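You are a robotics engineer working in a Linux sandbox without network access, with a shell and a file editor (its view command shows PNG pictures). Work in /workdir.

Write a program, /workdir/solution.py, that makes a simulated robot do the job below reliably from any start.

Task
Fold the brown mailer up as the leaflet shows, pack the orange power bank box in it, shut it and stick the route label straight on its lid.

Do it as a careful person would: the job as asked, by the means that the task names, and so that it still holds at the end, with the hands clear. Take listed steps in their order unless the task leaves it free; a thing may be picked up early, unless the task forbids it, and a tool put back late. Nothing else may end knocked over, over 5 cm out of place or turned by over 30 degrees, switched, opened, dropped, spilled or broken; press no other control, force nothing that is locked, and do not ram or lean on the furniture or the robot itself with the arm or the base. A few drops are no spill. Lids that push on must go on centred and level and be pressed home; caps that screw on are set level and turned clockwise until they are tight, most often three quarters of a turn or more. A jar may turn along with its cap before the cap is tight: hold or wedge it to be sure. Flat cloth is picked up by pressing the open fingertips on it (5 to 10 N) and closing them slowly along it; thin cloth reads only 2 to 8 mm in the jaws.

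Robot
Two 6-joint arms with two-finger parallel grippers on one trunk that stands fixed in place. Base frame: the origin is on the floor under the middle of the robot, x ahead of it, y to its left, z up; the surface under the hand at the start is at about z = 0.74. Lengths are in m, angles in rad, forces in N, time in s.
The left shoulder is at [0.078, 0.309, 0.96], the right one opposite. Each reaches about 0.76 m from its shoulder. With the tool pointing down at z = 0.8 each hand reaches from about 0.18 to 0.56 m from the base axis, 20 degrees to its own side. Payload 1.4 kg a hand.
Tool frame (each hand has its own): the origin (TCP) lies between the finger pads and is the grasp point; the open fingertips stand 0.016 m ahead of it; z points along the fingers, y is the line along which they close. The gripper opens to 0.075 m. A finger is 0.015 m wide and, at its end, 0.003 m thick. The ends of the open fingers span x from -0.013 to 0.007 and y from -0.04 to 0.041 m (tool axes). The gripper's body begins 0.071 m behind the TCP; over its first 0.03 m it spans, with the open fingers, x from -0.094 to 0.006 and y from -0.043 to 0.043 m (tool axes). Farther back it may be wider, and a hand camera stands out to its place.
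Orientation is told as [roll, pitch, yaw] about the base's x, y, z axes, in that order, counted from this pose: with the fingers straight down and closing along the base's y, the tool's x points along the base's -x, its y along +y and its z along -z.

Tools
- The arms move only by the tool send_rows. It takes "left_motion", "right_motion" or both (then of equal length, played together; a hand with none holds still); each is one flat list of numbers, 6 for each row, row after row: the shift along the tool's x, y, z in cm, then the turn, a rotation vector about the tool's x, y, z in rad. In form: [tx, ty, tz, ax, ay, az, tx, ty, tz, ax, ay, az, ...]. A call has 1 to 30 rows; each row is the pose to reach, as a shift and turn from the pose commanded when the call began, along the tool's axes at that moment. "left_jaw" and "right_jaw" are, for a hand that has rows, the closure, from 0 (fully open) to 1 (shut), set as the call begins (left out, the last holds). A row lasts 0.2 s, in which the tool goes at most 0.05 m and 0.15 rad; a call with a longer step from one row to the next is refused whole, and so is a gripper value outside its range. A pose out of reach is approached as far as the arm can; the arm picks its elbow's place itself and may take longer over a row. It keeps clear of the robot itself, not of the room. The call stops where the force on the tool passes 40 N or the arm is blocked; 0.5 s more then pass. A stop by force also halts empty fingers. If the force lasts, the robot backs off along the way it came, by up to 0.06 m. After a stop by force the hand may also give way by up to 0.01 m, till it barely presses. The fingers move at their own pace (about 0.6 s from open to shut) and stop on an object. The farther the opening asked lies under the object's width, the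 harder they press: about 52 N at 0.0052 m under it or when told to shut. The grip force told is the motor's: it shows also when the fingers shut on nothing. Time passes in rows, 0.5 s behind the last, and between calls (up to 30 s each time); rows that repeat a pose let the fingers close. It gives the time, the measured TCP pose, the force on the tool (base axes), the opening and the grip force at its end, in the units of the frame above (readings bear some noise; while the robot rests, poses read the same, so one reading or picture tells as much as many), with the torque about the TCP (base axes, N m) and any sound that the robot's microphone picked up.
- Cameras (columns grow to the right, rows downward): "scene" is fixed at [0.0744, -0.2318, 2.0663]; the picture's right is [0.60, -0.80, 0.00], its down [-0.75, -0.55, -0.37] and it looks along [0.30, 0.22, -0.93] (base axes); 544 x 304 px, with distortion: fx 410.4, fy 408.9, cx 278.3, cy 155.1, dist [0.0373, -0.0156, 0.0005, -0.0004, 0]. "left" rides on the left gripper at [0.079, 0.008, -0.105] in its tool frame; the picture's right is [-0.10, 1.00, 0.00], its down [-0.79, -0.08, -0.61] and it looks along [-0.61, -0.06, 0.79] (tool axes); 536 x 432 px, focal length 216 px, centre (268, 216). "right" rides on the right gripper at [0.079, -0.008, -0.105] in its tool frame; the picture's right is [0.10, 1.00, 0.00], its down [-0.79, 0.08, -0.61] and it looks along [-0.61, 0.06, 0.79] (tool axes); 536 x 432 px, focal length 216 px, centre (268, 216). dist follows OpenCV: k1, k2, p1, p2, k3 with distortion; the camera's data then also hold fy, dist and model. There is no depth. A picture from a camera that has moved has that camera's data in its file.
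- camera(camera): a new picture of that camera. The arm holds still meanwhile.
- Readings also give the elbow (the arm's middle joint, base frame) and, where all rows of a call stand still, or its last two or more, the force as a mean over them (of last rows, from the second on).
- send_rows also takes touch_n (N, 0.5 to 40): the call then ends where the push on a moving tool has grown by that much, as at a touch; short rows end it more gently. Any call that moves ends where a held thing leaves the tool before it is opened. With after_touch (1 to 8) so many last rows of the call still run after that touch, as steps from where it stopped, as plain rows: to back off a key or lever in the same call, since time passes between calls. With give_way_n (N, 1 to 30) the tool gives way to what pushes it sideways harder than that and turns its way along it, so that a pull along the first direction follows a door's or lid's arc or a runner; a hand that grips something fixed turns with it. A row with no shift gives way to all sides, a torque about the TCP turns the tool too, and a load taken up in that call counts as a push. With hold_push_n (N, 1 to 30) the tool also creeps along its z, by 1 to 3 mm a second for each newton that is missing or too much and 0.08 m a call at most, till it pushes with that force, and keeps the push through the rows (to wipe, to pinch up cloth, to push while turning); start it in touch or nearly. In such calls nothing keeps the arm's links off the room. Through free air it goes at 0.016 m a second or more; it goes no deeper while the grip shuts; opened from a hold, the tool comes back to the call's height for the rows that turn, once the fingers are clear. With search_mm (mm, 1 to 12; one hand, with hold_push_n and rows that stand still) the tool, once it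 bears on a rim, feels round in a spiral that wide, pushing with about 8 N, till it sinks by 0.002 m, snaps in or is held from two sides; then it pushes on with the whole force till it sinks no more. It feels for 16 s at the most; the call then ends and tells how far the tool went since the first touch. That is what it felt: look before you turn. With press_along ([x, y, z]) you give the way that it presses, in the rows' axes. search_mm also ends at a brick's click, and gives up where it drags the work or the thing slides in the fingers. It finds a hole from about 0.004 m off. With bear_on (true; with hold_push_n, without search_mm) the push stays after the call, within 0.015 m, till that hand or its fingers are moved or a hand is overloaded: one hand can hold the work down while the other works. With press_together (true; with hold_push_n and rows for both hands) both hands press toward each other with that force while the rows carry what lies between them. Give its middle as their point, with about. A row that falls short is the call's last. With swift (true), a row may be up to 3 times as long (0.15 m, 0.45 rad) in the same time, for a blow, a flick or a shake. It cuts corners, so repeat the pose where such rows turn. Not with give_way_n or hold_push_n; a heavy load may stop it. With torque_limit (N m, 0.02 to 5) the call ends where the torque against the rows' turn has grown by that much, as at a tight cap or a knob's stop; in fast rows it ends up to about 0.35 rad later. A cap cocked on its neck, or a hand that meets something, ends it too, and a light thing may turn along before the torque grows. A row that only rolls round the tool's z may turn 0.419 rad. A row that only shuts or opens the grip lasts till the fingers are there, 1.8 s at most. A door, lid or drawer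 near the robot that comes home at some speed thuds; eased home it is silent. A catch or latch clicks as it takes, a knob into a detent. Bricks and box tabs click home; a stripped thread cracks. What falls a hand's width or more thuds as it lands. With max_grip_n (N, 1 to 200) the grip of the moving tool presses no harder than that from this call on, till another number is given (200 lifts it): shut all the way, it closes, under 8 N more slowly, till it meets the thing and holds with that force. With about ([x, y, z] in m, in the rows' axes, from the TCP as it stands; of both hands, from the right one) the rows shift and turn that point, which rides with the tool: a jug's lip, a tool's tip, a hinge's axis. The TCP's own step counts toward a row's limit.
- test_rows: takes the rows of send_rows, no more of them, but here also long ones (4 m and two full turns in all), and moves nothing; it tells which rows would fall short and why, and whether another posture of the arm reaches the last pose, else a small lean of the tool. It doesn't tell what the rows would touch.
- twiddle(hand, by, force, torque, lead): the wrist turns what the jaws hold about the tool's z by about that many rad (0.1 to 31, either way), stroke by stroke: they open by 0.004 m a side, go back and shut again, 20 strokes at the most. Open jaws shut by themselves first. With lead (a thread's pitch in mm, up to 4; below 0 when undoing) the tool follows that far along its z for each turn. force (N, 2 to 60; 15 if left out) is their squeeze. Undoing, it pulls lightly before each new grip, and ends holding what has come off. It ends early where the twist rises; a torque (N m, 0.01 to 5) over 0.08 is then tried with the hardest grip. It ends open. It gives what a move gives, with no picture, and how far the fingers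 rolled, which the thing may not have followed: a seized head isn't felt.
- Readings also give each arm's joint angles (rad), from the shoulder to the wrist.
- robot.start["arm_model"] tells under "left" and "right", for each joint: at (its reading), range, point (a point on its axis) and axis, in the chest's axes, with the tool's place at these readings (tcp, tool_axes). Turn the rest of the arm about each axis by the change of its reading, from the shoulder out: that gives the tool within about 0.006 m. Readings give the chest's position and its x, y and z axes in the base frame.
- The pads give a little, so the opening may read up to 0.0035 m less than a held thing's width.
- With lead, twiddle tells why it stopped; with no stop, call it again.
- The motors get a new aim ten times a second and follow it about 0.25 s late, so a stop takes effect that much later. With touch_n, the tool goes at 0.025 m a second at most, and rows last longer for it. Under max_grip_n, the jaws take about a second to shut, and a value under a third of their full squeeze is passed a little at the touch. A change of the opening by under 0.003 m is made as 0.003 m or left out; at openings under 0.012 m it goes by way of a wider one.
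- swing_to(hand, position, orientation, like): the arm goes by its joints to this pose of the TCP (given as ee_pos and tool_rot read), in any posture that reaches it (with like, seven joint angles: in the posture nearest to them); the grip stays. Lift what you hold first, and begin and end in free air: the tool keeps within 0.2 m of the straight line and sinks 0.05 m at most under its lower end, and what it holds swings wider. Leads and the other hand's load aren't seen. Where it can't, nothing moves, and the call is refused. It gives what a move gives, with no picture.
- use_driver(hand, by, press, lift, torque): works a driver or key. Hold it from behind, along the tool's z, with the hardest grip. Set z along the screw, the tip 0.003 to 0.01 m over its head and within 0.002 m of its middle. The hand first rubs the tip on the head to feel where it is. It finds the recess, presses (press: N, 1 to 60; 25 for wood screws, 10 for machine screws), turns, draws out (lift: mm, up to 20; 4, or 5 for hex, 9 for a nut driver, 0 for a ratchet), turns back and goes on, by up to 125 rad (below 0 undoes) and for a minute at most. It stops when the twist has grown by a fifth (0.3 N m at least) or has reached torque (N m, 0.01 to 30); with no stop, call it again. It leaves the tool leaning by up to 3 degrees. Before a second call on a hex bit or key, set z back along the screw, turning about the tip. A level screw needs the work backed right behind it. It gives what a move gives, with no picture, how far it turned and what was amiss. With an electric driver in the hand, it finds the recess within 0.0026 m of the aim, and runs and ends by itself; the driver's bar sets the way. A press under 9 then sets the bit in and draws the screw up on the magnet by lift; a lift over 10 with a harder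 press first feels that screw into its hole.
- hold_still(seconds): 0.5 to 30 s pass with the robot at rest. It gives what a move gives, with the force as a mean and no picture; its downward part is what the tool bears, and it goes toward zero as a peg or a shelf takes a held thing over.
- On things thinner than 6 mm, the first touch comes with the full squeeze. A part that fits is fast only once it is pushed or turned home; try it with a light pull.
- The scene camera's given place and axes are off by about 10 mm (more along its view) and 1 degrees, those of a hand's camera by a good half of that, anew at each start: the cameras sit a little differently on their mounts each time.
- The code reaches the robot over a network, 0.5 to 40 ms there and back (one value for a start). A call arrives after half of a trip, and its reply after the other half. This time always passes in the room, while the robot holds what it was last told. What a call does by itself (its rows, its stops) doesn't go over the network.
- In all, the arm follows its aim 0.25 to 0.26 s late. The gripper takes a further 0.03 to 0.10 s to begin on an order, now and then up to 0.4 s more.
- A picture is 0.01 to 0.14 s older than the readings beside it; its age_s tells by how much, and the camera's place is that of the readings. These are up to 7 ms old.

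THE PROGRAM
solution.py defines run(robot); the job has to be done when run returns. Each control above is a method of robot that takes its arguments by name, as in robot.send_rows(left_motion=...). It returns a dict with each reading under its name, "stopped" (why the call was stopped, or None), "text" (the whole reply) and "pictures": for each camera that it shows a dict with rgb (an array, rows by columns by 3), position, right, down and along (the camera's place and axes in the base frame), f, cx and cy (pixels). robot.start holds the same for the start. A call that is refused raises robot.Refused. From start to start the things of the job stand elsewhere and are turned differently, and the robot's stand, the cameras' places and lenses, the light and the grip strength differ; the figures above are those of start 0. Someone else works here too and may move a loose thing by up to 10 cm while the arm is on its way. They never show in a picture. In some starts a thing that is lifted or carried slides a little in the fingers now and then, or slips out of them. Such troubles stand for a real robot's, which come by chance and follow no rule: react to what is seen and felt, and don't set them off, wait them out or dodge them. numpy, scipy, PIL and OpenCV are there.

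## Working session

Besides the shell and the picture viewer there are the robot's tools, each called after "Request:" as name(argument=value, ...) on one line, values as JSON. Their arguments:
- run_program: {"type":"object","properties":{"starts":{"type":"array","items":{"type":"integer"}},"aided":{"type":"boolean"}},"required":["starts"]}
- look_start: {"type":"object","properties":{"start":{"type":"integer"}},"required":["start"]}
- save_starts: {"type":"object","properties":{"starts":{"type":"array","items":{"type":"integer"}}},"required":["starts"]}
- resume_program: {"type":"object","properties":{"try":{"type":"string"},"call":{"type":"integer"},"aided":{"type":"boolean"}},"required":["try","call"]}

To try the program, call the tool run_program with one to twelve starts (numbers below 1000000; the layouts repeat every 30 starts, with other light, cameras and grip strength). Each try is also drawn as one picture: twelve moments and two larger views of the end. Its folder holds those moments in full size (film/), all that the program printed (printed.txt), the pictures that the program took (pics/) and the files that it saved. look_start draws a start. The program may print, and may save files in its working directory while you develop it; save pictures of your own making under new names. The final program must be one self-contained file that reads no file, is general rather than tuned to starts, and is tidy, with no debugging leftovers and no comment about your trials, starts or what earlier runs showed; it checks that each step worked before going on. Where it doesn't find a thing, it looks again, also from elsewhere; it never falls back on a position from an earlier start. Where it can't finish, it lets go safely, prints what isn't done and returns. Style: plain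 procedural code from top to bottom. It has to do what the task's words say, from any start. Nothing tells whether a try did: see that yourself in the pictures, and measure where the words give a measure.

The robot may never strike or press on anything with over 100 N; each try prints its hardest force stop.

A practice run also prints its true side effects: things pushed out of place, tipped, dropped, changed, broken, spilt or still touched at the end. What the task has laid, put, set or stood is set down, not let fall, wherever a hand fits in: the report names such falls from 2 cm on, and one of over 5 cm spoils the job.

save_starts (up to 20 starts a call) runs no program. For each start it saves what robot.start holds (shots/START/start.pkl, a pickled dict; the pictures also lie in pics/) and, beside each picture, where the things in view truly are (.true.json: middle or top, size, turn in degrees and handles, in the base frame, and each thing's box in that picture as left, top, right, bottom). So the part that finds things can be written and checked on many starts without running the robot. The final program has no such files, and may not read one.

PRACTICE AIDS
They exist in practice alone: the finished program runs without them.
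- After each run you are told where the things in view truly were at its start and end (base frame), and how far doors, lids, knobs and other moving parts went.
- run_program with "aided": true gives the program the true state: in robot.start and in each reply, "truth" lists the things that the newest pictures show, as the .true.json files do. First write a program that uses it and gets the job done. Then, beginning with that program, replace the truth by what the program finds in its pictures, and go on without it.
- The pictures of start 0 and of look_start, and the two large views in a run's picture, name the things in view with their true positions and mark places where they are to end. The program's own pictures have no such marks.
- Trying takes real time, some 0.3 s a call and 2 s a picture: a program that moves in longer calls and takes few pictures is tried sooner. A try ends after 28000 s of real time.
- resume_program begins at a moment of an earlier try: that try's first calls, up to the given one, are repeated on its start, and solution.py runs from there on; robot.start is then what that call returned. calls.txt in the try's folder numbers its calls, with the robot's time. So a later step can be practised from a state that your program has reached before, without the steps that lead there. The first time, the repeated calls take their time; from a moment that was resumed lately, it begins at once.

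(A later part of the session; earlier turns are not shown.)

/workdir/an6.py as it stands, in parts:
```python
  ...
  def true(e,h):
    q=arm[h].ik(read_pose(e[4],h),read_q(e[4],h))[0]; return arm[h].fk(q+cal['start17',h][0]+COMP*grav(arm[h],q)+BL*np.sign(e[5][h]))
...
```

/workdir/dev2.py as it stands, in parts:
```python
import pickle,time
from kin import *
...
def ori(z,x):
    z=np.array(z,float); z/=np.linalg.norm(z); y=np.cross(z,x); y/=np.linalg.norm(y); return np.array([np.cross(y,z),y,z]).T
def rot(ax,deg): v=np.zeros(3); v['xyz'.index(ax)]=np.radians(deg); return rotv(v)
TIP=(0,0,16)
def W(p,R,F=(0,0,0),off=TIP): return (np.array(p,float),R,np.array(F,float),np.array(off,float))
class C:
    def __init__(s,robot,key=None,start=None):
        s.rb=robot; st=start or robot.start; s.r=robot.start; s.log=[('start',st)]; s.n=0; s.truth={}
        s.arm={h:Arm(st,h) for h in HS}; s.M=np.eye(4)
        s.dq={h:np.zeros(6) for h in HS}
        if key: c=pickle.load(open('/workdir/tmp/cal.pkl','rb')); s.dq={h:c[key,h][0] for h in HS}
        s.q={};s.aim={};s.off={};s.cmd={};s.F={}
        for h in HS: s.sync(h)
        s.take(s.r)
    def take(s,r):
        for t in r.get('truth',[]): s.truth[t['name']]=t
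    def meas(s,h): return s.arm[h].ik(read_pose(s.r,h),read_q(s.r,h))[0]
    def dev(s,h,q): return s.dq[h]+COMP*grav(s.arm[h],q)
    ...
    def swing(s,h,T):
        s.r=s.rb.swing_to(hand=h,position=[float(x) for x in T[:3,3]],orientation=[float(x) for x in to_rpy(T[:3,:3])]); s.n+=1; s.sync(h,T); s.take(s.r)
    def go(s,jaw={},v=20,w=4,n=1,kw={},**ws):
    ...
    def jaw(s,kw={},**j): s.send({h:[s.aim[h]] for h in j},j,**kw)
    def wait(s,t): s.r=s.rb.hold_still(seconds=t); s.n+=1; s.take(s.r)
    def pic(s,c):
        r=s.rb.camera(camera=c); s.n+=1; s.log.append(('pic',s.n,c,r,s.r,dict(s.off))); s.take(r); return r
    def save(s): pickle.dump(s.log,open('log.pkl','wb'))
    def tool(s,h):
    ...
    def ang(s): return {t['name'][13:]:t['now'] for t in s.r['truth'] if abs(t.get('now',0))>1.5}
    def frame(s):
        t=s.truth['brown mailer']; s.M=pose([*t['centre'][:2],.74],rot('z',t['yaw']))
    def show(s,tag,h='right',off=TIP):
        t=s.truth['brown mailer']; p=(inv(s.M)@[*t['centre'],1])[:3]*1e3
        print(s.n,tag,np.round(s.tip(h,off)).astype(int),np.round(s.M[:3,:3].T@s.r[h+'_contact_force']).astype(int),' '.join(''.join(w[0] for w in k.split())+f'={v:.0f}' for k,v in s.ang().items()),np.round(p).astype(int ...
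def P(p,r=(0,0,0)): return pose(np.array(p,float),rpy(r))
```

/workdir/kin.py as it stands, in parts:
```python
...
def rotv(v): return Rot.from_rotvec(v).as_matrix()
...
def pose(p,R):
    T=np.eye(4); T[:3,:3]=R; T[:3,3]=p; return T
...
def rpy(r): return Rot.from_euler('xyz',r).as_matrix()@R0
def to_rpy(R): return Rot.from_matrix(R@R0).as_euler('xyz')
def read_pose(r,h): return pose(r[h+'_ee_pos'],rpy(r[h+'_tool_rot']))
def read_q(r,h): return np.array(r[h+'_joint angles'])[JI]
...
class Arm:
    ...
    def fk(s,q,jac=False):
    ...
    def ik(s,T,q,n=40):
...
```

```bash
cd /workdir
python - <<'E'
s=open('dev2.py').read()
s=s.replace("    def save(s): pickle.dump(s.log,open('log.pkl','wb'))","""    def save(s): pickle.dump(s.log,open('log.pkl','wb')); pickle.dump(s.states,open('states.pkl','wb'))
    def snap(s): s.states[s.n]=copy.deepcopy({k:getattr(s,k) for k in 'n truth arm M dq q aim off cmd F'.split()})
    def load(s,name,n): s.__dict__.update(pickle.load(open(glob.glob(f'/workdir/runs/{name}*/states.pkl')[0],'rb'))[n])""")
s=s.replace("import pickle,time","import pickle,time,copy,glob")
s=s.replace("        for t in r.get('truth',[]): s.truth[t['name']]=t","        for t in r.get('truth',[]): s.truth[t['name']]=t\n        s.snap()")
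s=s.replace("s.n=0; s.truth={}","s.n=0; s.truth={}; s.states={}")
s=s.replace("""    def __init__(s,robot,key=None,start=None):
        s.rb=robot;""","""    def __init__(s,robot,key=None,start=None,res=None):
        if res: s.rb=robot; s.r=robot.start; s.log=[]; s.states={}; s.load(*res); return
        s.rb=robot;""")
open('dev2.py','w').write(s)
s=open('solution.py').read()
a=s.index("        a=20\n")
s=s[:a]+'''        a=20
        for top,hold in ((95,0),(95,3),(95,5),(95,10),(95,30),(95,60),(130,0),(130,30)):
            c.go(right=[Ar(b,45) for b in np.linspace(a,top,8)],v=8); show(f'top{top}')
            for k in range(0,hold,30): c.wait(min(hold,30))
            a=max(0,top*.4-10); c.go(right=[Ar(b,45) for b in np.linspace(top,a,8)],v=8); show(f'  rel{hold}')
        c.wait(30); show('wait')
    c.save()
'''
open('solution.py','w').write(s)
E
```

```text
(no output)
```

Request:
run_program(starts=[17], aided=true)

```text
start 17: the program ran to its end; ended at 247 s after 39 calls; force stops 0; side effects: post box is still touched; picture: runs/021_start17/film.png
truly, at the start (base frame, m): brown mailer middle [0.425, -0.052, 0.741], turned -90.0 degrees; orange power bank box middle [0.545, 0.309, 0.755], turned -81.0 degrees; brown mailer inside top [0.429, -0.052, 0.743], turned -90.0 degrees; route label middle [0.71, -0.286, 0.815], turned -124.0 degrees; brown mailer right inner wall middle [0.424, -0.235, 0.741], turned to -0.0 degrees (shut 90.0, open 0.0); brown mailer right wall top middle [0.424, -0.203, 0.741], turned to -0.0 degrees (shut 90.0, open 0.0); brown mailer left inner wall middle [0.425, 0.131, 0.741], turned to -0.0 degrees (shut 90.0, open 0.0); brown mailer right front ear middle [0.345, -0.159, 0.741], turned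 to -0.0 degrees (shut 90.0, open 0.0); brown mailer right outer wall middle [0.424, -0.17, 0.741], turned to -0.0 degrees (shut 90.0, open 0.0); brown mailer left wall top middle [0.425, 0.099, 0.741], turned to -0.0 degrees (shut 90.0, open 0.0)
truly, at the end (base frame, m): brown mailer middle [0.426, -0.052, 0.741], turned -90.0 degrees; orange power bank box middle [0.545, 0.309, 0.755], turned -81.0 degrees; brown mailer inside top [0.43, -0.052, 0.743], turned -90.0 degrees; route label middle [0.71, -0.286, 0.815], turned -124.0 degrees; brown mailer right wall top middle [0.425, -0.154, 0.803], turned to 7.7 degrees (shut 90.0, open 0.0); brown mailer right outer wall middle [0.425, -0.147, 0.77], turned to 77.1 degrees (shut 90.0, open 0.0); brown mailer left outer wall middle [0.426, 0.066, 0.741], turned to 0.0 degrees (shut 90.0, open 0.0); brown mailer right inner wall middle [0.425, -0.146, 0.833], turned to 23.1 degrees (shut 90.0, open 0.0); brown mailer right back ear middle [0.504, -0.16, 0.742], turned to -0.0 degrees (shut 90.0, open 0.0); brown mailer left wall top middle [0.427, 0.098, 0.742], turned to -0.0 degrees (shut 90.0, open 0.0); brown mailer left back ear middle [0.506, 0.054, 0.741], turned to 0.0 degrees (shut 90.0, open 0.0); brown mailer left front ear middle [0.347, 0.056, 0.741], turned to 0.0 degrees (shut 90.0, open 0.0); brown mailer back wall middle [0.507, -0.053, 0.741], turned to 0.0 degrees (shut 90.0, open 0.0); brown mailer front wall middle [0.345, -0.052, 0.741], turned to 0.0 degrees (shut 90.0, open 0.0); brown mailer right front ear middle [0.345, -0.159, 0.742], turned to -0.0 degrees (shut 90.0, open 0.0); brown mailer left inner wall middle [0.427, 0.13, 0.742], turned to -0.0 degrees (shut 90.0, open 0.0)
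truly, parts that move: brown mailer right inner wall turns from 90 (shut) to 0 (open) degrees: -0 at the start, -0 to 52.7 on the way, 23.1 at the end; brown mailer right wall top turns from 90 (shut) to 0 (open) degrees: -0 at the start, -0 to 21.5 on the way, 7.7 at the end; brown mailer left inner wall turns from 90 (shut) to 0 (open) degrees: -0 at the start, -0 to -0 on the way, -0 at the end; brown mailer right front ear turns from 90 (shut) to 0 (open) degrees: -0 at the start, -0 to -0 on the way, -0 at the end; brown mailer right outer wall turns from 90 (shut) to 0 (open) degrees: -0 at the start, -0 to 130.6 on the way, 77.1 at the end; brown mailer left wall top turns from 90 (shut) to 0 (open) degrees: -0 at the start, -0 to -0 on the way, -0 at the end; brown mailer left front ear turns from 90 (shut) to 0 (open) degrees: -0 at the start, -0 to -0 on the way, 0 at the end; brown mailer left outer wall turns from 90 (shut) to 0 (open) degrees: -0 at the start, -0 to -0 on the way, 0 at the end
5 hold [-58   9   7] [-1  1 27]  [0 0 1] -90.0 0
7 down [223  16   0] [2 3 8]  [0 0 1] -90.0 0
8 p1 [222  15   0] [5 6 1]  [0 0 1] -90.0 0
9 push [212  19  -1] [ 4 -4  3]  [0 0 1] -90.0 0
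10 up [169  19  58] [ 4  1 -1] riw=53 rwt=22 [0 0 1] -90.0 0
11 rel [229  19  72] [-2 -6 -2] riw=22 rwt=6 [0 0 1] -90.0 0
14 in [153  19   0] [ 3  7 -3] rwt=17 riw=45 row=7 [0 0 1] -90.0 0
15 20 [149  18   7] [ 8  6 -3] rwt=17 riw=41 row=14 [0 0 1] -90.0 0
16 top95 [94 17 37] [ 3  7 -2] rwt=8 row=86 riw=23 [0 0 1] -90.0 0
17   rel0 [128  21  26] [-1 -7  3] rwt=8 row=43 riw=23 [0 0 1] -90.0 0
18 top95 [90 18 39] [ 2  7 -2] rwt=8 row=91 riw=23 [0 0 1] -90.0 0
20   rel3 [130  21  25] [-1 -7  2] rwt=8 row=49 riw=23 [0 0 1] -90.0 0
21 top95 [90 14 37] [ 3  6 -2] rwt=8 row=91 riw=23 [0 0 1] -90.0 0
23   rel5 [129  20  25] [-1 -6  3] rwt=8 row=51 riw=23 [0 0 1] -90.0 0
24 top95 [89 14 39] [ 3  8 -3] rwt=8 row=92 riw=23 [0 0 1] -90.0 0
26   rel10 [128  22  26] [-1 -6  3] rwt=8 row=52 riw=23 [0 0 1] -90.0 0
27 top95 [89 13 39] [ 3  7 -4] rwt=8 row=92 riw=23 [0 0 1] -90.0 0
29   rel30 [130  20  23] [-2 -8  3] rwt=8 row=52 riw=23 [0 0 1] -90.0 0
30 top95 [90 17 41] [ 2  8 -2] rwt=8 row=90 riw=23 [0 0 1] -90.0 0
33   rel60 [129  21  26] [-1 -6  2] rwt=8 row=52 riw=23 [0 0 1] -90.0 0
34 top130 [66 16 33] [ 2 -1  4] row=126 rwt=8 riw=23 [0 0 1] -90.0 0
35   rel0 [122  21  35] [-1 -8  2] rwt=8 row=63 riw=23 [0 0 1] -90.0 0
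36 top130 [67 10 32] [ 3 -3  3] row=126 rwt=8 riw=23 [0 0 1] -90.0 0
38   rel30 [122  20  34] [-2 -6  2] rwt=8 row=77 riw=23 [0 0 1] -90.0 0
39 wait [123  23  33] [-1 -4  2] rwt=8 row=77 riw=23 [0 1 1] -90.0 0
```

```bash
cd /workdir
cat > solution.py <<'E'
import sys; sys.path.insert(0,'/workdir')
from dev2 import *
def run(robot):
    c=C(robot,'start17')
    c.swing('left',P([0.3,0.3,0.9])); c.swing('right',P([0.35,-0.45,0.9])); c.pic('scene'); c.frame()
    R=ori((0,0,-1),(-1,0,0))
    c.go(right=W((0,0,50),R),jaw={'right':0}); c.show('over')
    c.go(right=[W((0,0,12),R),W((0,0,3),R),W((0,0,3),R,(0,0,-6))],v=5); c.show('press')
    for a in (30,60,90):
        c.go(right=W((-a/3,0,3),rot('z',a)@R,(0,0,-6)),v=5); c.show('turn')
    c.go(right=W((-30,0,60),rot('z',90)@R),v=8); c.show('up'); c.pic('scene')
    c.save()
E
```

```text
(no output)
```

Request:
run_program(starts=[17], aided=true)

```text
start 17: the program crashed; ended at 2 s after 3 calls; force stops 0; side effects: none; picture: runs/022_start17/film.png
truly, at the start (base frame, m): brown mailer middle [0.425, -0.052, 0.741], turned -90.0 degrees; orange power bank box middle [0.545, 0.309, 0.755], turned -81.0 degrees; brown mailer inside top [0.429, -0.052, 0.743], turned -90.0 degrees; route label middle [0.71, -0.286, 0.815], turned -124.0 degrees; brown mailer right inner wall middle [0.424, -0.235, 0.741], turned to -0.0 degrees (shut 90.0, open 0.0); brown mailer right wall top middle [0.424, -0.203, 0.741], turned to -0.0 degrees (shut 90.0, open 0.0); brown mailer left inner wall middle [0.425, 0.131, 0.741], turned to -0.0 degrees (shut 90.0, open 0.0); brown mailer right front ear middle [0.345, -0.159, 0.741], turned to -0.0 degrees (shut 90.0, open 0.0); brown mailer right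 outer wall middle [0.424, -0.17, 0.741], turned to -0.0 degrees (shut 90.0, open 0.0); brown mailer left wall top middle [0.425, 0.099, 0.741], turned to -0.0 degrees (shut 90.0, open 0.0)
truly, at the end (base frame, m): brown mailer middle [0.425, -0.052, 0.741], turned -90.0 degrees; orange power bank box middle [0.545, 0.309, 0.755], turned -81.0 degrees; brown mailer inside top [0.429, -0.052, 0.743], turned -90.0 degrees; route label middle [0.71, -0.286, 0.815], turned -124.0 degrees; brown mailer left inner wall middle [0.425, 0.131, 0.741], turned to -0.0 degrees (shut 90.0, open 0.0); brown mailer right inner wall middle [0.424, -0.235, 0.741], turned to -0.0 degrees (shut 90.0, open 0.0); brown mailer left wall top middle [0.425, 0.099, 0.741], turned to -0.0 degrees (shut 90.0, open 0.0); brown mailer left front ear middle [0.346, 0.056, 0.741], turned to -0.0 degrees (shut 90.0, open 0.0); brown mailer right wall top middle [0.424, -0.203, 0.741], turned to -0.0 degrees (shut 90.0, open 0.0); brown mailer left outer wall middle [0.425, 0.066, 0.741], turned to -0.0 degrees (shut 90.0, open 0.0); brown mailer right front ear middle [0.345, -0.159, 0.741], turned to -0.0 degrees (shut 90.0, open 0.0); brown mailer right outer wall middle [0.424, -0.17, 0.741], turned to -0.0 degrees (shut 90.0, open 0.0); brown mailer left back ear middle [0.505, 0.055, 0.741], turned to 0.0 degrees (shut 90.0, open 0.0); brown mailer right back ear middle [0.504, -0.16, 0.741], turned to 0.0 degrees (shut 90.0, open 0.0); brown mailer front wall middle [0.344, -0.052, 0.741], turned to -0.0 degrees (shut 90.0, open 0.0); brown mailer right lid wing middle [0.585, -0.151, 0.741], turned to 0.0 degrees (shut 90.0, open 0.0)
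truly, parts that move: brown mailer right inner wall turns from 90 (shut) to 0 (open) degrees: -0 at the start, -0 to -0 on the way, -0 at the end; brown mailer right wall top turns from 90 (shut) to 0 (open) degrees: -0 at the start, -0 to -0 on the way, -0 at the end; brown mailer left inner wall turns from 90 (shut) to 0 (open) degrees: -0 at the start, -0 to -0 on the way, -0 at the end; brown mailer right front ear turns from 90 (shut) to 0 (open) degrees: -0 at the start, -0 to -0 on the way, -0 at the end; brown mailer right outer wall turns from 90 (shut) to 0 (open) degrees: -0 at the start, -0 to -0 on the way, -0 at the end; brown mailer left wall top turns from 90 (shut) to 0 (open) degrees: -0 at the start, -0 to -0 on the way, -0 at the end; brown mailer left front ear turns from 90 (shut) to 0 (open) degrees: -0 at the start, -0 to -0 on the way, -0 at the end; brown mailer left outer wall turns from 90 (shut) to 0 (open) degrees: -0 at the start, -0 to -0 on the way, -0 at the end
Traceback (most recent call last):
  File "solution.py", line 7, in run
    c.go(right=W((0,0,50),R),jaw={'right':0}); c.show('over')
    ~~~~^^^^^^^^^^^^^^^^^^^^^^^^^^^^^^^^^^^^^
  File "/workdir/dev2.py", line 52, in go
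    if e>1e-3: s.save(); raise ValueError(f'unreachable {h} wp{i} {p0+d*t} {q} {e}')
                         ^^^^^^^^^^^^^^^^^^^^^^^^^^^^^^^^^^^^^^^^^^^^^^^^^^^^^^^^^^^
ValueError: unreachable right wp0 [ 0.425 -0.052  0.79 ] [0.5099 0.7134 1.5635 0.8647 1.5707 2.0595] 0.005164529679990009
```

```bash
cd /workdir; cat > dry.py <<'E'
import sys,os,pickle,json,runpy,glob
from kin import *
class Mock:
    class Refused(Exception): pass
    def __init__(s,n,res=None):
        st=pickle.load(open(f'/workdir/shots/{n}/start.pkl','rb')); s.arm={h:Arm(st,h) for h in ('left','right')}
        st['truth']=json.load(open(f'/workdir/shots/{n}/pics/000_scene.true.json'))['things']; s.start=st; s.r=dict(st); s.r['text']=''; s.r['stopped']=None
        s.T={h:read_pose(st,h) for h in s.arm}; s.q={h:read_q(st,h) for h in s.arm}; s.t=0
        if res:
            S=pickle.load(open(glob.glob(f'/workdir/runs/{res[0]}*/states.pkl')[0],'rb'))[int(res[1])]; s.T=dict(S['cmd']); s.q=dict(S['aim']); s.r['truth']=list(S['truth'].values())
            for h in s.arm: s.set(h,s.T[h])
            s.start=dict(s.r)
    def set(s,h,T):
        s.T[h]=T; q,e=s.arm[h].ik(T,s.q[h]); s.q[h]=q
        if e>1e-3: print('  !! command out of range',h,np.round(q,2),round(e,4))
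        s.r[h+'_ee_pos']=list(T[:3,3]); s.r[h+'_tool_rot']=list(to_rpy(T[:3,:3])); s.r[h+'_joint angles']=list(np.insert(q,2,0))
    def swing_to(s,hand,position,orientation,like=None): s.set(hand,pose(position,rpy(orientation))); return dict(s.r)
    def send_rows(s,**k):
        for h in s.arm:
            if h+'_motion' in k:
                T0=s.T[h]
                for r in np.reshape(k[h+'_motion'],(-1,6)): s.set(h,T0@pose(r[:3]/100,rotv(r[3:])))
                n=len(k[h+'_motion'])//6
        s.t+=n*.2+.5; return dict(s.r)
    def hold_still(s,seconds): s.t+=seconds; return dict(s.r)
    def camera(s,camera): return dict(s.r)
if __name__=='__main__':
    os.makedirs('tmp/dry',exist_ok=True); m=Mock(int(sys.argv[1]),sys.argv[2:]); os.chdir('tmp/dry')
    so=sys.stdout
    class Q:
        def write(s,t):
            if '!!' in t: so.write(t+'\n')
        def flush(s): pass
    if not os.environ.get('V'): sys.stdout=Q()
    try: runpy.run_path('/workdir/solution.py')['run'](m)
    except ValueError as e:
        import traceback; so.write(str([f.lineno for f in traceback.extract_tb(e.__traceback__) if 'solution' in f.filename])+str(e)+'\n')
    so.write(f'dry end t={m.t:.0f}\n')
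E
sed -i 's/R=ori((0,0,-1),(-1,0,0))/R=ori((0,0,-1),(0,-1,0))/' solution.py; python dry.py 17
```

```text
dry end t=16
```

Request:
run_program(starts=[17], aided=true)

```text
start 17: the program ran to its end; ended at 19 s after 10 calls; force stops 0; side effects: none; picture: runs/023_start17/film.png
truly, at the start (base frame, m): brown mailer middle [0.425, -0.052, 0.741], turned -90.0 degrees; orange power bank box middle [0.545, 0.309, 0.755], turned -81.0 degrees; brown mailer inside top [0.429, -0.052, 0.743], turned -90.0 degrees; route label middle [0.71, -0.286, 0.815], turned -124.0 degrees; brown mailer right inner wall middle [0.424, -0.235, 0.741], turned to -0.0 degrees (shut 90.0, open 0.0); brown mailer right wall top middle [0.424, -0.203, 0.741], turned to -0.0 degrees (shut 90.0, open 0.0); brown mailer left inner wall middle [0.425, 0.131, 0.741], turned to -0.0 degrees (shut 90.0, open 0.0); brown mailer right front ear middle [0.345, -0.159, 0.741], turned to -0.0 degrees (shut 90.0, open 0.0); brown mailer right outer wall middle [0.424, -0.17, 0.741], turned to -0.0 degrees (shut 90.0, open 0.0); brown mailer left wall top middle [0.425, 0.099, 0.741], turned to -0.0 degrees (shut 90.0, open 0.0)
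truly, at the end (base frame, m): brown mailer middle [0.42, -0.051, 0.742], turned -88.0 degrees; orange power bank box middle [0.545, 0.309, 0.755], turned -81.0 degrees; brown mailer inside top [0.424, -0.051, 0.743], turned -88.0 degrees; route label middle [0.71, -0.286, 0.815], turned -124.0 degrees; brown mailer back wall middle [0.501, -0.048, 0.742], turned to -0.0 degrees (shut 90.0, open 0.0); brown mailer left outer wall middle [0.417, 0.067, 0.742], turned to 0.0 degrees (shut 90.0, open 0.0); brown mailer front wall middle [0.339, -0.053, 0.742], turned to 0.0 degrees (shut 90.0, open 0.0); brown mailer left back ear middle [0.496, 0.059, 0.742], turned to 0.0 degrees (shut 90.0, open 0.0); brown mailer left front ear middle [0.337, 0.054, 0.742], turned to 0.0 degrees (shut 90.0, open 0.0); brown mailer left wall top middle [0.416, 0.1, 0.742], turned to -0.0 degrees (shut 90.0, open 0.0); brown mailer right outer wall middle [0.423, -0.169, 0.742], turned to 0.0 degrees (shut 90.0, open 0.0); brown mailer right back ear middle [0.502, -0.156, 0.742], turned to 0.0 degrees (shut 90.0, open 0.0); brown mailer left inner wall middle [0.415, 0.132, 0.742], turned to -0.0 degrees (shut 90.0, open 0.0); brown mailer lid middle [0.58, -0.046, 0.741], turned to 0.0 degrees (shut 90.0, open 0.0); brown mailer right front ear middle [0.343, -0.16, 0.742], turned to 0.0 degrees (shut 90.0, open 0.0); brown mailer left lid wing middle [0.578, 0.052, 0.742], turned to 0.0 degrees (shut 90.0, open 0.0)
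truly, parts that move: brown mailer right inner wall turns from 90 (shut) to 0 (open) degrees: -0 at the start, -0 to -0 on the way, -0 at the end; brown mailer right wall top turns from 90 (shut) to 0 (open) degrees: -0 at the start, -0 to -0 on the way, -0 at the end; brown mailer left inner wall turns from 90 (shut) to 0 (open) degrees: -0 at the start, -0 to -0 on the way, -0 at the end; brown mailer right front ear turns from 90 (shut) to 0 (open) degrees: -0 at the start, -0 to -0 on the way, 0 at the end; brown mailer right outer wall turns from 90 (shut) to 0 (open) degrees: -0 at the start, -0 to -0 on the way, 0 at the end; brown mailer left wall top turns from 90 (shut) to 0 (open) degrees: -0 at the start, -0 to -0 on the way, -0 at the end; brown mailer left front ear turns from 90 (shut) to 0 (open) degrees: -0 at the start, -0 to -0 on the way, 0 at the end; brown mailer left outer wall turns from 90 (shut) to 0 (open) degrees: -0 at the start, -0 to -0 on the way, 0 at the end
4 over [-2  2 55] [ 5 -8  0]  [0 0 1] -90.0 0
5 press [-1  0  4] [ 1  2 11]  [0 0 1] -90.0 0
6 turn [-10   3   4] [ 5 -6  6]  [-1 -3  1] -89.0 0
7 turn [-25   7   4] [-5 11  5]  [-2 -5  1] -88.0 0
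8 turn [-45   9   5] [-5  7  4]  [-2 -5  1] -88.0 0
9 up [-30   0  54] [ 0  0 -4]  [-1 -5  2] -88.0 0
```

```bash
cd /workdir
cat > solution.py <<'E'
import sys; sys.path.insert(0,'/workdir')
from dev2 import *
def run(robot):
    c=C(robot,'start17')
    c.swing('left',P([0.3,0.3,0.9])); c.swing('right',P([0.35,-0.35,0.9])); c.pic('scene')
    RL=ori((.35,-.35,-1),(-1,0,0)); RR=ori((.35,.35,-1),(-1,0,0))
    for k in range(2):
        t=c.truth['brown mailer']; p0=np.array([*t['centre'][:2],.74])*1e3; d=(0-t['yaw'])/(2-k); p1=p0+(np.array([420,0,740])-p0)/(2-k)
        def A(s,z,f=0):
            a=90-d/2+d*s; u=rot('z',a)[:,0]*95; p=p0+(p1-p0)*s+[0,0,z]
            return W(p+u,RL,(0,0,-f)),W(p-u,RR,(0,0,-f))
        def go(*ws,**k): c.go(left=[w[0] for w in ws],right=[w[1] for w in ws],**k)
        go(A(0,40),jaw={'left':1,'right':1}); go(A(0,10),A(0,3),A(0,3,4),v=5); c.show('press')
        go(*[A(s,3,4) for s in np.linspace(0,1,6)[1:]],v=6); c.show('turn'); c.show('turn','left'); print(A(1,3)[1][0],A(1,3)[0][0])
        go(A(1,40),v=8); c.show('up')
    c.pic('scene')
    c.save()
E
python dry.py 17
```

```text
dry end t=24
```

Request:
run_program(starts=[17], aided=true)

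```text
start 17: the program ran to its end; ended at 25 s after 12 calls; force stops 0; side effects: none; picture: runs/024_start17/film.png
truly, at the start (base frame, m): brown mailer middle [0.425, -0.052, 0.741], turned -90.0 degrees; orange power bank box middle [0.545, 0.309, 0.755], turned -81.0 degrees; brown mailer inside top [0.429, -0.052, 0.743], turned -90.0 degrees; route label middle [0.71, -0.286, 0.815], turned -124.0 degrees; brown mailer right inner wall middle [0.424, -0.235, 0.741], turned to -0.0 degrees (shut 90.0, open 0.0); brown mailer right wall top middle [0.424, -0.203, 0.741], turned to -0.0 degrees (shut 90.0, open 0.0); brown mailer left inner wall middle [0.425, 0.131, 0.741], turned to -0.0 degrees (shut 90.0, open 0.0); brown mailer right front ear middle [0.345, -0.159, 0.741], turned to -0.0 degrees (shut 90.0, open 0.0); brown mailer right outer wall middle [0.424, -0.17, 0.741], turned to -0.0 degrees (shut 90.0, open 0.0); brown mailer left wall top middle [0.425, 0.099, 0.741], turned to -0.0 degrees (shut 90.0, open 0.0)
truly, at the end (base frame, m): brown mailer middle [0.433, 0.007, 0.742], turned -37.0 degrees; orange power bank box middle [0.545, 0.309, 0.755], turned -82.0 degrees; brown mailer inside top [0.435, 0.01, 0.743], turned -37.0 degrees; route label middle [0.71, -0.286, 0.815], turned -124.0 degrees; brown mailer left outer wall middle [0.338, 0.078, 0.741], turned to -0.0 degrees (shut 90.0, open 0.0); brown mailer right front ear middle [0.471, -0.121, 0.742], turned to 0.1 degrees (shut 90.0, open 0.0); brown mailer left wall top middle [0.312, 0.097, 0.742], turned to 0.0 degrees (shut 90.0, open 0.0); brown mailer right outer wall middle [0.527, -0.064, 0.742], turned to 0.0 degrees (shut 90.0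, open 0.0); brown mailer left back ear middle [0.394, 0.135, 0.742], turned to 0.0 degrees (shut 90.0, open 0.0); brown mailer front wall middle [0.384, -0.058, 0.742], turned to -0.0 degrees (shut 90.0, open 0.0); brown mailer left inner wall middle [0.286, 0.116, 0.742], turned to 0.0 degrees (shut 90.0, open 0.0); brown mailer right wall top middle [0.553, -0.083, 0.742], turned to 0.0 degrees (shut 90.0, open 0.0); brown mailer left front ear middle [0.299, 0.008, 0.742], turned to 0.0 degrees (shut 90.0, open 0.0); brown mailer right inner wall middle [0.579, -0.102, 0.742], turned to 0.0 degrees (shut 90.0, open 0.0); brown mailer back wall middle [0.481, 0.072, 0.742], turned to 0.0 degrees (shut 90.0, open 0.0); brown mailer right back ear middle [0.566, 0.007, 0.742], turned to 0.0 degrees (shut 90.0, open 0.0)
truly, parts that move: brown mailer right inner wall turns from 90 (shut) to 0 (open) degrees: -0 at the start, -0 to -0 on the way, 0 at the end; brown mailer right wall top turns from 90 (shut) to 0 (open) degrees: -0 at the start, -0 to -0 on the way, 0 at the end; brown mailer left inner wall turns from 90 (shut) to 0 (open) degrees: -0 at the start, -0 to -0 on the way, 0 at the end; brown mailer right front ear turns from 90 (shut) to 0 (open) degrees: -0 at the start, -0 to 0.1 on the way, 0.1 at the end; brown mailer right outer wall turns from 90 (shut) to 0 (open) degrees: -0 at the start, -0 to 0.1 on the way, 0 at the end; brown mailer left wall top turns from 90 (shut) to 0 (open) degrees: -0 at the start, -0 to -0 on the way, 0 at the end; brown mailer left front ear turns from 90 (shut) to 0 (open) degrees: -0 at the start, -0 to -0 on the way, 0 at the end; brown mailer left outer wall turns from 90 (shut) to 0 (open) degrees: -0 at the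 start, -0 to -0 on the way, -0 at the end
5 press [ 386 -138  746] [ 0  0 10]  [425 -52 741] -90.0 0
6 turn [ 408 -127  744] [-11  -7  15]  [419 -32 741] -73.0 0
6 turn [401  64 746] [ 7 -1  0]  [419 -32 741] -73.0 0
[ 458.8549 -113.7686  743.    ] [386.1451  61.7686 743.    ]
7 up [ 456 -107  781] [ 0 -2 -4]  [419 -30 742] -72.0 0
9 press [ 363 -107  747] [ 1 -1 11]  [419 -30 741] -72.0 0
10 turn [440 -88 744] [-10  -6  12]  [432   6 742] -37.0 0
10 turn [380  81 746] [7 0 0]  [432   6 742] -37.0 0
[475.8396 -76.8566 743.    ] [364.1604  76.8566 743.    ]
11 up [470 -72 780] [ 2 -1 -4]  [433   7 742] -37.0 0
```

```bash
cd /workdir; cat > an8.py <<'E'
import pickle,json,cv2,numpy as np
from PIL import Image
def proj(p,P):
    d=P-np.array(p['position']); x=d@np.array(p['right']); y=d@np.array(p['down']); z=d@np.array(p['along']); x/=z;y/=z
    k=p.get('dist',[0]*5); r=x*x+y*y; g=1+k[0]*r+k[1]*r*r+k[4]*r**3
    u=(x*g+2*k[2]*x*y+k[3]*(r+2*x*x))*p['f']+p['cx']-.5; v=(y*g+k[2]*(r+2*y*y)+2*k[3]*x*y)*p.get('fy',p['f'])+p['cy']-.5
    return u,v
ims=[]
for n in range(30):
    st=pickle.load(open(f'shots/{n}/start.pkl','rb')); p=st['pictures']['scene']; s=.0045
    X,Y=np.meshgrid(np.arange(.95,.05,-s),np.arange(.7,-.7,-s),indexing='ij'); u,v=proj(p,np.dstack([X,Y,0*X+.74]))
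    im=cv2.remap(np.array(p['rgb']),u.astype('f'),v.astype('f'),cv2.INTER_LINEAR)
    for x in (.2,.4,.6):
        for y in (-.4,-.2,0,.2,.4): cv2.circle(im,(int((.7-y)/s),int((.95-x)/s)),1,(255,0,255),-1)
    cv2.putText(im,str(n),(3,14),0,.5,(255,0,0),2); ims.append(im)
Image.fromarray(np.vstack([np.hstack(ims[i:i+5]) for i in range(0,30,5)])).save('tmp/a.png')
E
python an8.py
```

```text
(no output)
```

View /workdir/tmp/a.png

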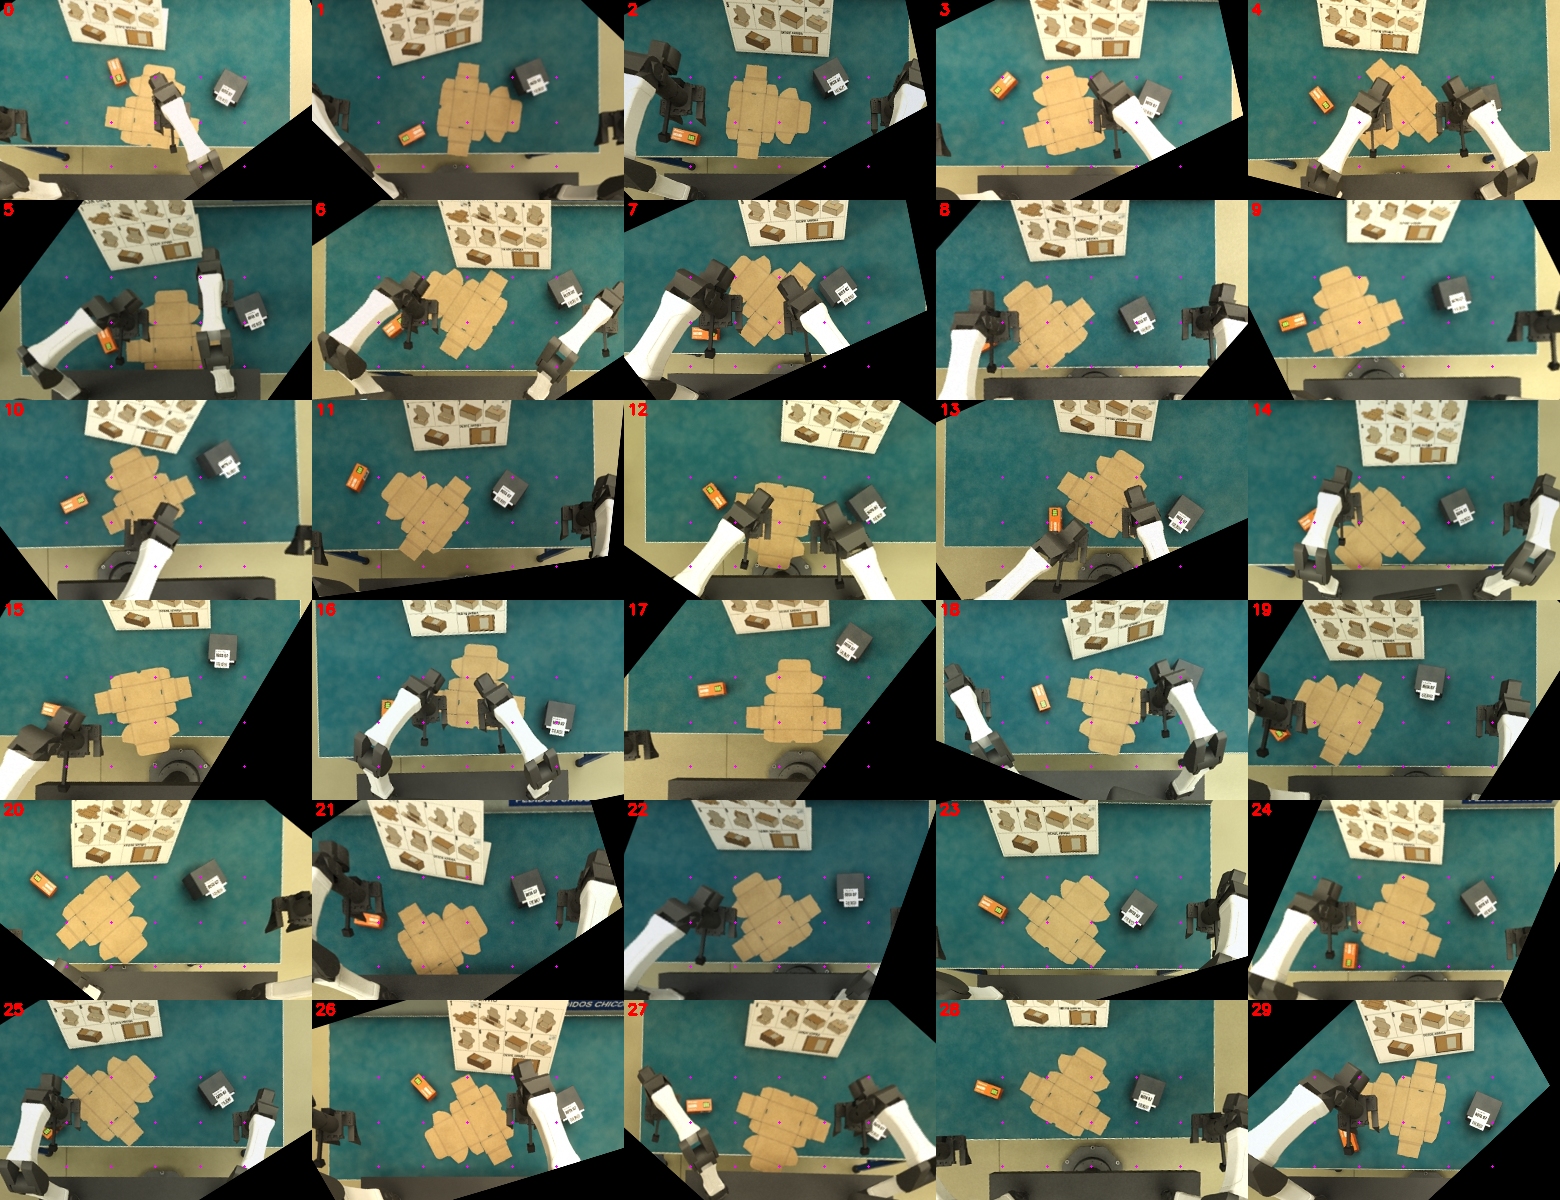

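```bash
cd /workdir
cat > solution.py <<'E'
import sys; sys.path.insert(0,'/workdir')
from dev2 import *
def run(robot):
    c=C(robot,res=('024',12)); c.frame()
    RH=ori((0,.8,-1),(0,-1,0))
    c.go(left=W((-60,200,100),ori((.3,-.4,-1),(-1,0,0))),right=W((0,90,50),RH),jaw={'left':0,'right':1})
    c.go(right=[W((0,125,10),RH),W((0,125,4),RH),W((0,125,4),RH,(0,0,-15))],v=5); c.show('hold'); c.frame()
    # flap frame: s outward from the hinge, tool tilt t (deg, + = wrist outward), in-plane lean 15
    def Rt(t): return rot('x',-t)@ori((np.tan(np.radians(15)),0,-1),(-1,0,0))
    sg=np.sign(Rt(0)[1,1])
    off=np.array((0,38*sg,16.)); H=210.2
    A=lambda s,z,t,fs=0,fz=0,off=off: W((0,H+s,z),Rt(t),(0,fs,fz),off); show=lambda t,off=off:c.show(t,'left',off)
    def arc(a,r,t,fr=0,ft=0,off=off):
        u=np.array([np.cos(np.radians(a)),np.sin(np.radians(a))]); n=np.array([-u[1],u[0]]); p=u*r+[0,1.5]; f=u*fr+n*ft
        return A(p[0],p[1],t,f[0],f[1],off)
    c.go(left=A(75,30,22)); c.go(left=[A(68,8,22),A(66,2,22,0,-3),A(40,2,22,0,-3),A(54,2,22,-7,-3)],v=4); show('push')
    c.go(left=[arc(a,54,22,-6,a/60) for a in (15,30,45,60,75)],v=5); show('up')
    c.go(left=[arc(75,80,22),arc(40,90,40,off=TIP)],v=8,jaw={'left':.5}); show('rel')
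    a0=c.ang().get('tuck flap',0)
    G=lambda a,r=30,f=0:arc(a,r,90-a,-f*np.sin(np.radians(a)),-f*np.cos(np.radians(a)),TIP)
    a0=max(a0,30)
    c.go(left=[G(a0,70),G(a0)],v=8); c.jaw(left=1,kw=dict(max_grip_n=30)); show('grip',TIP); print(c.r['left_finger_gap'],c.r['left_finger_force'])
    c.go(right=[W((0,125,4),RH),W((0,0,40),RH)],v=10)
    for a in (60,90,120,145): c.go(left=[G(b,30,2) for b in (a-20,a-10,a)]); show(f'fold{a}',TIP)
    c.wait(10); c.pic('right'); show('held',TIP)
    c.go(left=[G(b) for b in (130,115,100,90)]); c.jaw(left=.5); show('free',TIP)
    for a in (60,30):
        c.jaw(left=1); c.go(right=[W((0,125,40),RH),W((0,125,4),RH),W((0,125,4),RH,(0,0,-15))],v=8)
        c.go(left=[G(b) for b in np.linspace(85,a,6)]); c.wait(5); show(f'back{a}',TIP)
        c.go(left=[G(b) for b in np.linspace(a,75,6)]); c.jaw(left=.4); show('free',TIP)
    c.save()
E
python dry.py 17 024 12
```

```text
[16]unreachable left wp0 [0.5735 0.2333 0.7924] [ 0.0673  1.4008  0.2124  1.5028  1.1094 -0.5207] 0.01877107301224659
dry end t=7
```

```bash
cd /workdir; python - <<'E'
import pickle
from kin import *
for n in (17,3):
  st=pickle.load(open(f'shots/{n}/start.pkl','rb'))
  for h in ('left','right'):
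    a=Arm(st,h); T,J,P=a.fk(np.array([0,0,np.pi/2,0,np.pi/2,0]),True); print(np.c_[P,J[3:].T],T[:3],sep='\n')
    if n==3: break
print(a.rng)
E
```

```text
[[ 0.06    0.3     0.9191  0.      0.     -1.    ]
 [ 0.08    0.3     0.96   -0.      1.      0.    ]
 [ 0.0799  0.3     1.224  -0.      1.     -0.    ]
 [ 0.325   0.2999  1.284  -0.      1.      0.    ]
 [ 0.399   0.3001  1.3235  0.0001 -0.      1.    ]
 [ 0.4343  0.3     1.284  -1.     -0.      0.    ]]
[[-0.     -0.      1.      0.5653]
 [ 0.      1.      0.      0.3   ]
 [-1.      0.     -0.      1.24  ]]
[[ 0.06   -0.3     0.9191  0.      0.      1.    ]
 [ 0.08   -0.2999  0.96    0.      1.      0.    ]
 [ 0.08   -0.3     1.224   0.      1.      0.    ]
 [ 0.325  -0.2999  1.284   0.      1.      0.    ]
 [ 0.399  -0.3     1.3235 -0.      0.     -1.    ]
 [ 0.4343 -0.3     1.284   1.     -0.0001  0.    ]]
[[ 0.      0.0001  1.      0.5653]
 [-0.      1.     -0.0001 -0.3   ]
 [-1.     -0.      0.      1.2401]]
[[ 0.06    0.3     0.9191  0.      0.     -1.    ]
 [ 0.08    0.3     0.96   -0.      1.      0.    ]
 [ 0.08    0.3     1.224  -0.      1.     -0.    ]
 [ 0.325   0.3     1.284  -0.      1.     -0.    ]
 [ 0.3991  0.3     1.3236  0.     -0.      1.    ]
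 [ 0.4343  0.3     1.284  -1.     -0.0001 -0.0001]]
[[ 0.     -0.0001  1.      0.5653]
 [ 0.      1.      0.0001  0.3001]
 [-1.      0.      0.      1.24  ]]
[[-2.5831  3.0194]
 [-1.5359  2.0595]
 [ 0.0349  3.0543]
 [-1.5359  1.5359]
 [ 0.0349  3.1067]
 [-2.0595  2.0595]]
```

```bash
cd /workdir; python - <<'E'
import json,glob,numpy as np,pickle,cv2
import importlib
for n in range(30):
    T={}
    for f in glob.glob(f'shots/{n}/pics/*.true.json'):
        for t in json.load(open(f))['things']: T[t['name']]=t
    l=T.get('route label'); m=T.get('brown mailer'); p=T.get('orange power bank box')
    s=f'{n:2d}'
    if m: s+=f" M {m['centre'][0]:.2f} {m['centre'][1]:5.2f} {m['yaw']:5.0f}"
    if p: s+=f" | P {p['centre'][0]:.2f} {p['centre'][1]:5.2f} {p['yaw']:5.0f}"
    if l:
        a=np.radians(l['yaw']); X=np.array([np.cos(a),np.sin(a)]); Y=np.array([-X[1],X[0]]); c=np.array(l['centre'][:2])+.046*Y
        C=np.array([c+i*.06*X+j*.06*Y for i in (-1,1) for j in (-1,1)]); k=C[:,1].argmax()
        s+=f" | L {l['centre'][0]:.2f} {l['centre'][1]:5.2f} {l['yaw']:5.0f} feeder x {C[:,0].min():.2f}..{C[:,0].max():.2f} leftmost {C[k,0]:.2f} {C[k,1]:.2f}"
    print(s)
E
```

```text
 0 M 0.41 -0.01   -97 | P 0.63  0.14  -160 | L 0.51 -0.34  -119 feeder x 0.47..0.63 leftmost 0.53 -0.28
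 1 M 0.45  0.02   172 | P 0.33  0.26   118 | L 0.54 -0.28   -67 feeder x 0.50..0.66 leftmost 0.61 -0.19
 2 M 0.45  0.11   174 | P 0.34  0.40  -104 | L 0.55 -0.26   -60 feeder x 0.50..0.67 leftmost 0.61 -0.16
 3 M 0.38  0.08   -75 | P 0.55  0.37   137 | L 0.45 -0.26  -114 feeder x 0.41..0.57 leftmost 0.46 -0.20
 4 M 0.49 -0.01    40 | P 0.50  0.36  -143 | L 0.42 -0.35   -77 feeder x 0.39..0.54 leftmost 0.51 -0.27
 5 M 0.26 -0.05   -88 | P 0.30  0.24  -157 | L 0.38 -0.41   -69 feeder x 0.34..0.50 leftmost 0.45 -0.32
 6 M 0.45 -0.02   -33 | P 0.40  0.32   -50 | L 0.51 -0.45   -62 feeder x 0.46..0.63 leftmost 0.57 -0.35
 7 M 0.47  0.02   -40 | P 0.34  0.33   -91 | L 0.50 -0.28   -53 feeder x 0.45..0.62 leftmost 0.55 -0.17
 8 M 0.34  0.18   -52 | P 0.32  0.46   119 | L 0.38 -0.21   -62 feeder x 0.34..0.50 leftmost 0.45 -0.11
 9 M 0.39  0.21   -70 | P 0.41  0.49   107 | L 0.47 -0.21   -76 feeder x 0.44..0.59 leftmost 0.56 -0.13
10 M 0.48  0.03   -65 | P 0.49  0.36   -67 | L 0.62 -0.29   -60 feeder x 0.58..0.75 leftmost 0.69 -0.18
11 M 0.44  0.14   -39 | P 0.62  0.48   -27 | L 0.51 -0.17  -126 feeder x 0.46..0.63 leftmost 0.53 -0.11
12 M 0.45 -0.01    81 | P 0.51  0.28    37 | L 0.43 -0.40   -54 feeder x 0.38..0.55 leftmost 0.48 -0.29
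13 M 0.49 -0.03  -123 | P 0.42  0.18     1 | L 0.41 -0.36  -126 feeder x 0.36..0.53 leftmost 0.43 -0.31
14 M 0.39  0.09    45 | P 0.40  0.42   -55 | L 0.40 -0.24   -64 feeder x 0.37..0.53 leftmost 0.47 -0.14
15 M 0.53  0.05   101 | P 0.46  0.42  -104 | L 0.68 -0.30   -93 feeder x 0.66..0.79 leftmost 0.67 -0.24
16 M 0.48 -0.06   -95 | P 0.44  0.33    -4 | L 0.35 -0.41  -101 feeder x 0.33..0.47 leftmost 0.35 -0.34
17 M 0.42 -0.05   -90 | P 0.55  0.31   -81 | L 0.71 -0.29  -124 feeder x 0.66..0.83 leftmost 0.73 -0.23
18 M 0.51 -0.08    78 | P 0.50  0.25  -160 | L 0.53 -0.36  -112 feeder x 0.49..0.65 leftmost 0.54 -0.30
19 M 0.41  0.23   -27 | P 0.37  0.55  -144 | L 0.52 -0.12   -99 feeder x 0.50..0.63 leftmost 0.51 -0.06
20 M 0.44  0.27   131 | P 0.55  0.51    50 | L 0.51 -0.21   -59 feeder x 0.47..0.63 leftmost 0.57 -0.10
21 M 0.29  0.18  -149 | P 0.41  0.45    80 | L 0.49 -0.27   -70 feeder x 0.46..0.61 leftmost 0.57 -0.18
22 M 0.36 -0.01   -56 | P 0.40  0.32    10 | L 0.48 -0.34   -88 feeder x 0.47..0.59 leftmost 0.59 -0.28
23 M 0.37  0.12  -128 | P 0.47  0.42  -120 | L 0.41 -0.18  -125 feeder x 0.37..0.53 leftmost 0.43 -0.13
24 M 0.38  0.04  -111 | P 0.27  0.23   175 | L 0.48 -0.37   -55 feeder x 0.43..0.60 leftmost 0.53 -0.26
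25 M 0.48  0.21  -135 | P 0.39  0.42   137 | L 0.50 -0.32   -55 feeder x 0.46..0.63 leftmost 0.56 -0.21
26 M 0.42 -0.05    28 | P 0.56  0.21    43 | L 0.43 -0.44   -62 feeder x 0.39..0.55 leftmost 0.50 -0.34
27 M 0.43  0.00    72 | P 0.46  0.38   -85 | L 0.36 -0.38  -121 feeder x 0.32..0.49 leftmost 0.38 -0.32
28 M 0.46  0.13  -120 | P 0.52  0.47  -110 | L 0.46 -0.22  -110 feeder x 0.43..0.58 leftmost 0.47 -0.16
29 M 0.47 -0.05   -11 | P 0.33  0.24  -163 | L 0.40 -0.32  -113 feeder x 0.37..0.53 leftmost 0.41 -0.26
```

```bash
cd /workdir
cat >> dev2.py <<'E'
def drag(c,goal,yaw,mu=.8,N=4):
    c.M=np.eye(4); RL=ori((.35,-.35,-1),(-1,0,0)); RR=ori((.35,.35,-1),(-1,0,0))
    t=c.truth['brown mailer']; p0=np.array([*t['centre'][:2],.74])*1e3; d=(yaw-t['yaw']+180)%360-180; p1=np.array([*goal,740.])
    def A(s,z,f=0,m=0):
        a=90-d/2+d*s; u=rot('z',a)[:,0]*95; p=p0+(p1-p0)*s+[0,0,z]; out=[]
        for sg,R in ((1,RL),(-1,RR)):
            v=p1-p0+sg*np.radians(d)*np.cross([0,0,1],u); out.append(W(p+sg*u,R,v/max(np.linalg.norm(v),10)*m*f+[0,0,-f]))
        return out
    def go(*ws,**k): c.go(left=[w[0] for w in ws],right=[w[1] for w in ws],**k)
    go(A(0,40),jaw={'left':1,'right':1}); go(A(0,12),A(0,6),A(0,6,N),v=5)
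    go(*[A(s,6,N,mu) for s in np.linspace(0,1,6)],v=6); c.show('turn')
    go(A(1,6,N),A(1,40),v=8); c.show('up')
E
python - <<'E'
s=open('solution.py').read()
s=s.replace("c=C(robot,res=('024',12)); c.frame()","c=C(robot,res=('024',12)); drag(c,(410,30),0); c.pic('scene')\n    if robot.__class__.__name__=='Mock': c.truth['brown mailer'].update(centre=[.41,.03,.74],yaw=0)\n    c.frame()")
s=s.replace("RH=ori((0,.8,-1),(0,-1,0))","RH=ori((.4,.8,-1),(-.5,-1,0))")
open('solution.py','w').write(s)
E
python dry.py 17 024 12
```

```text
dry end t=96
```

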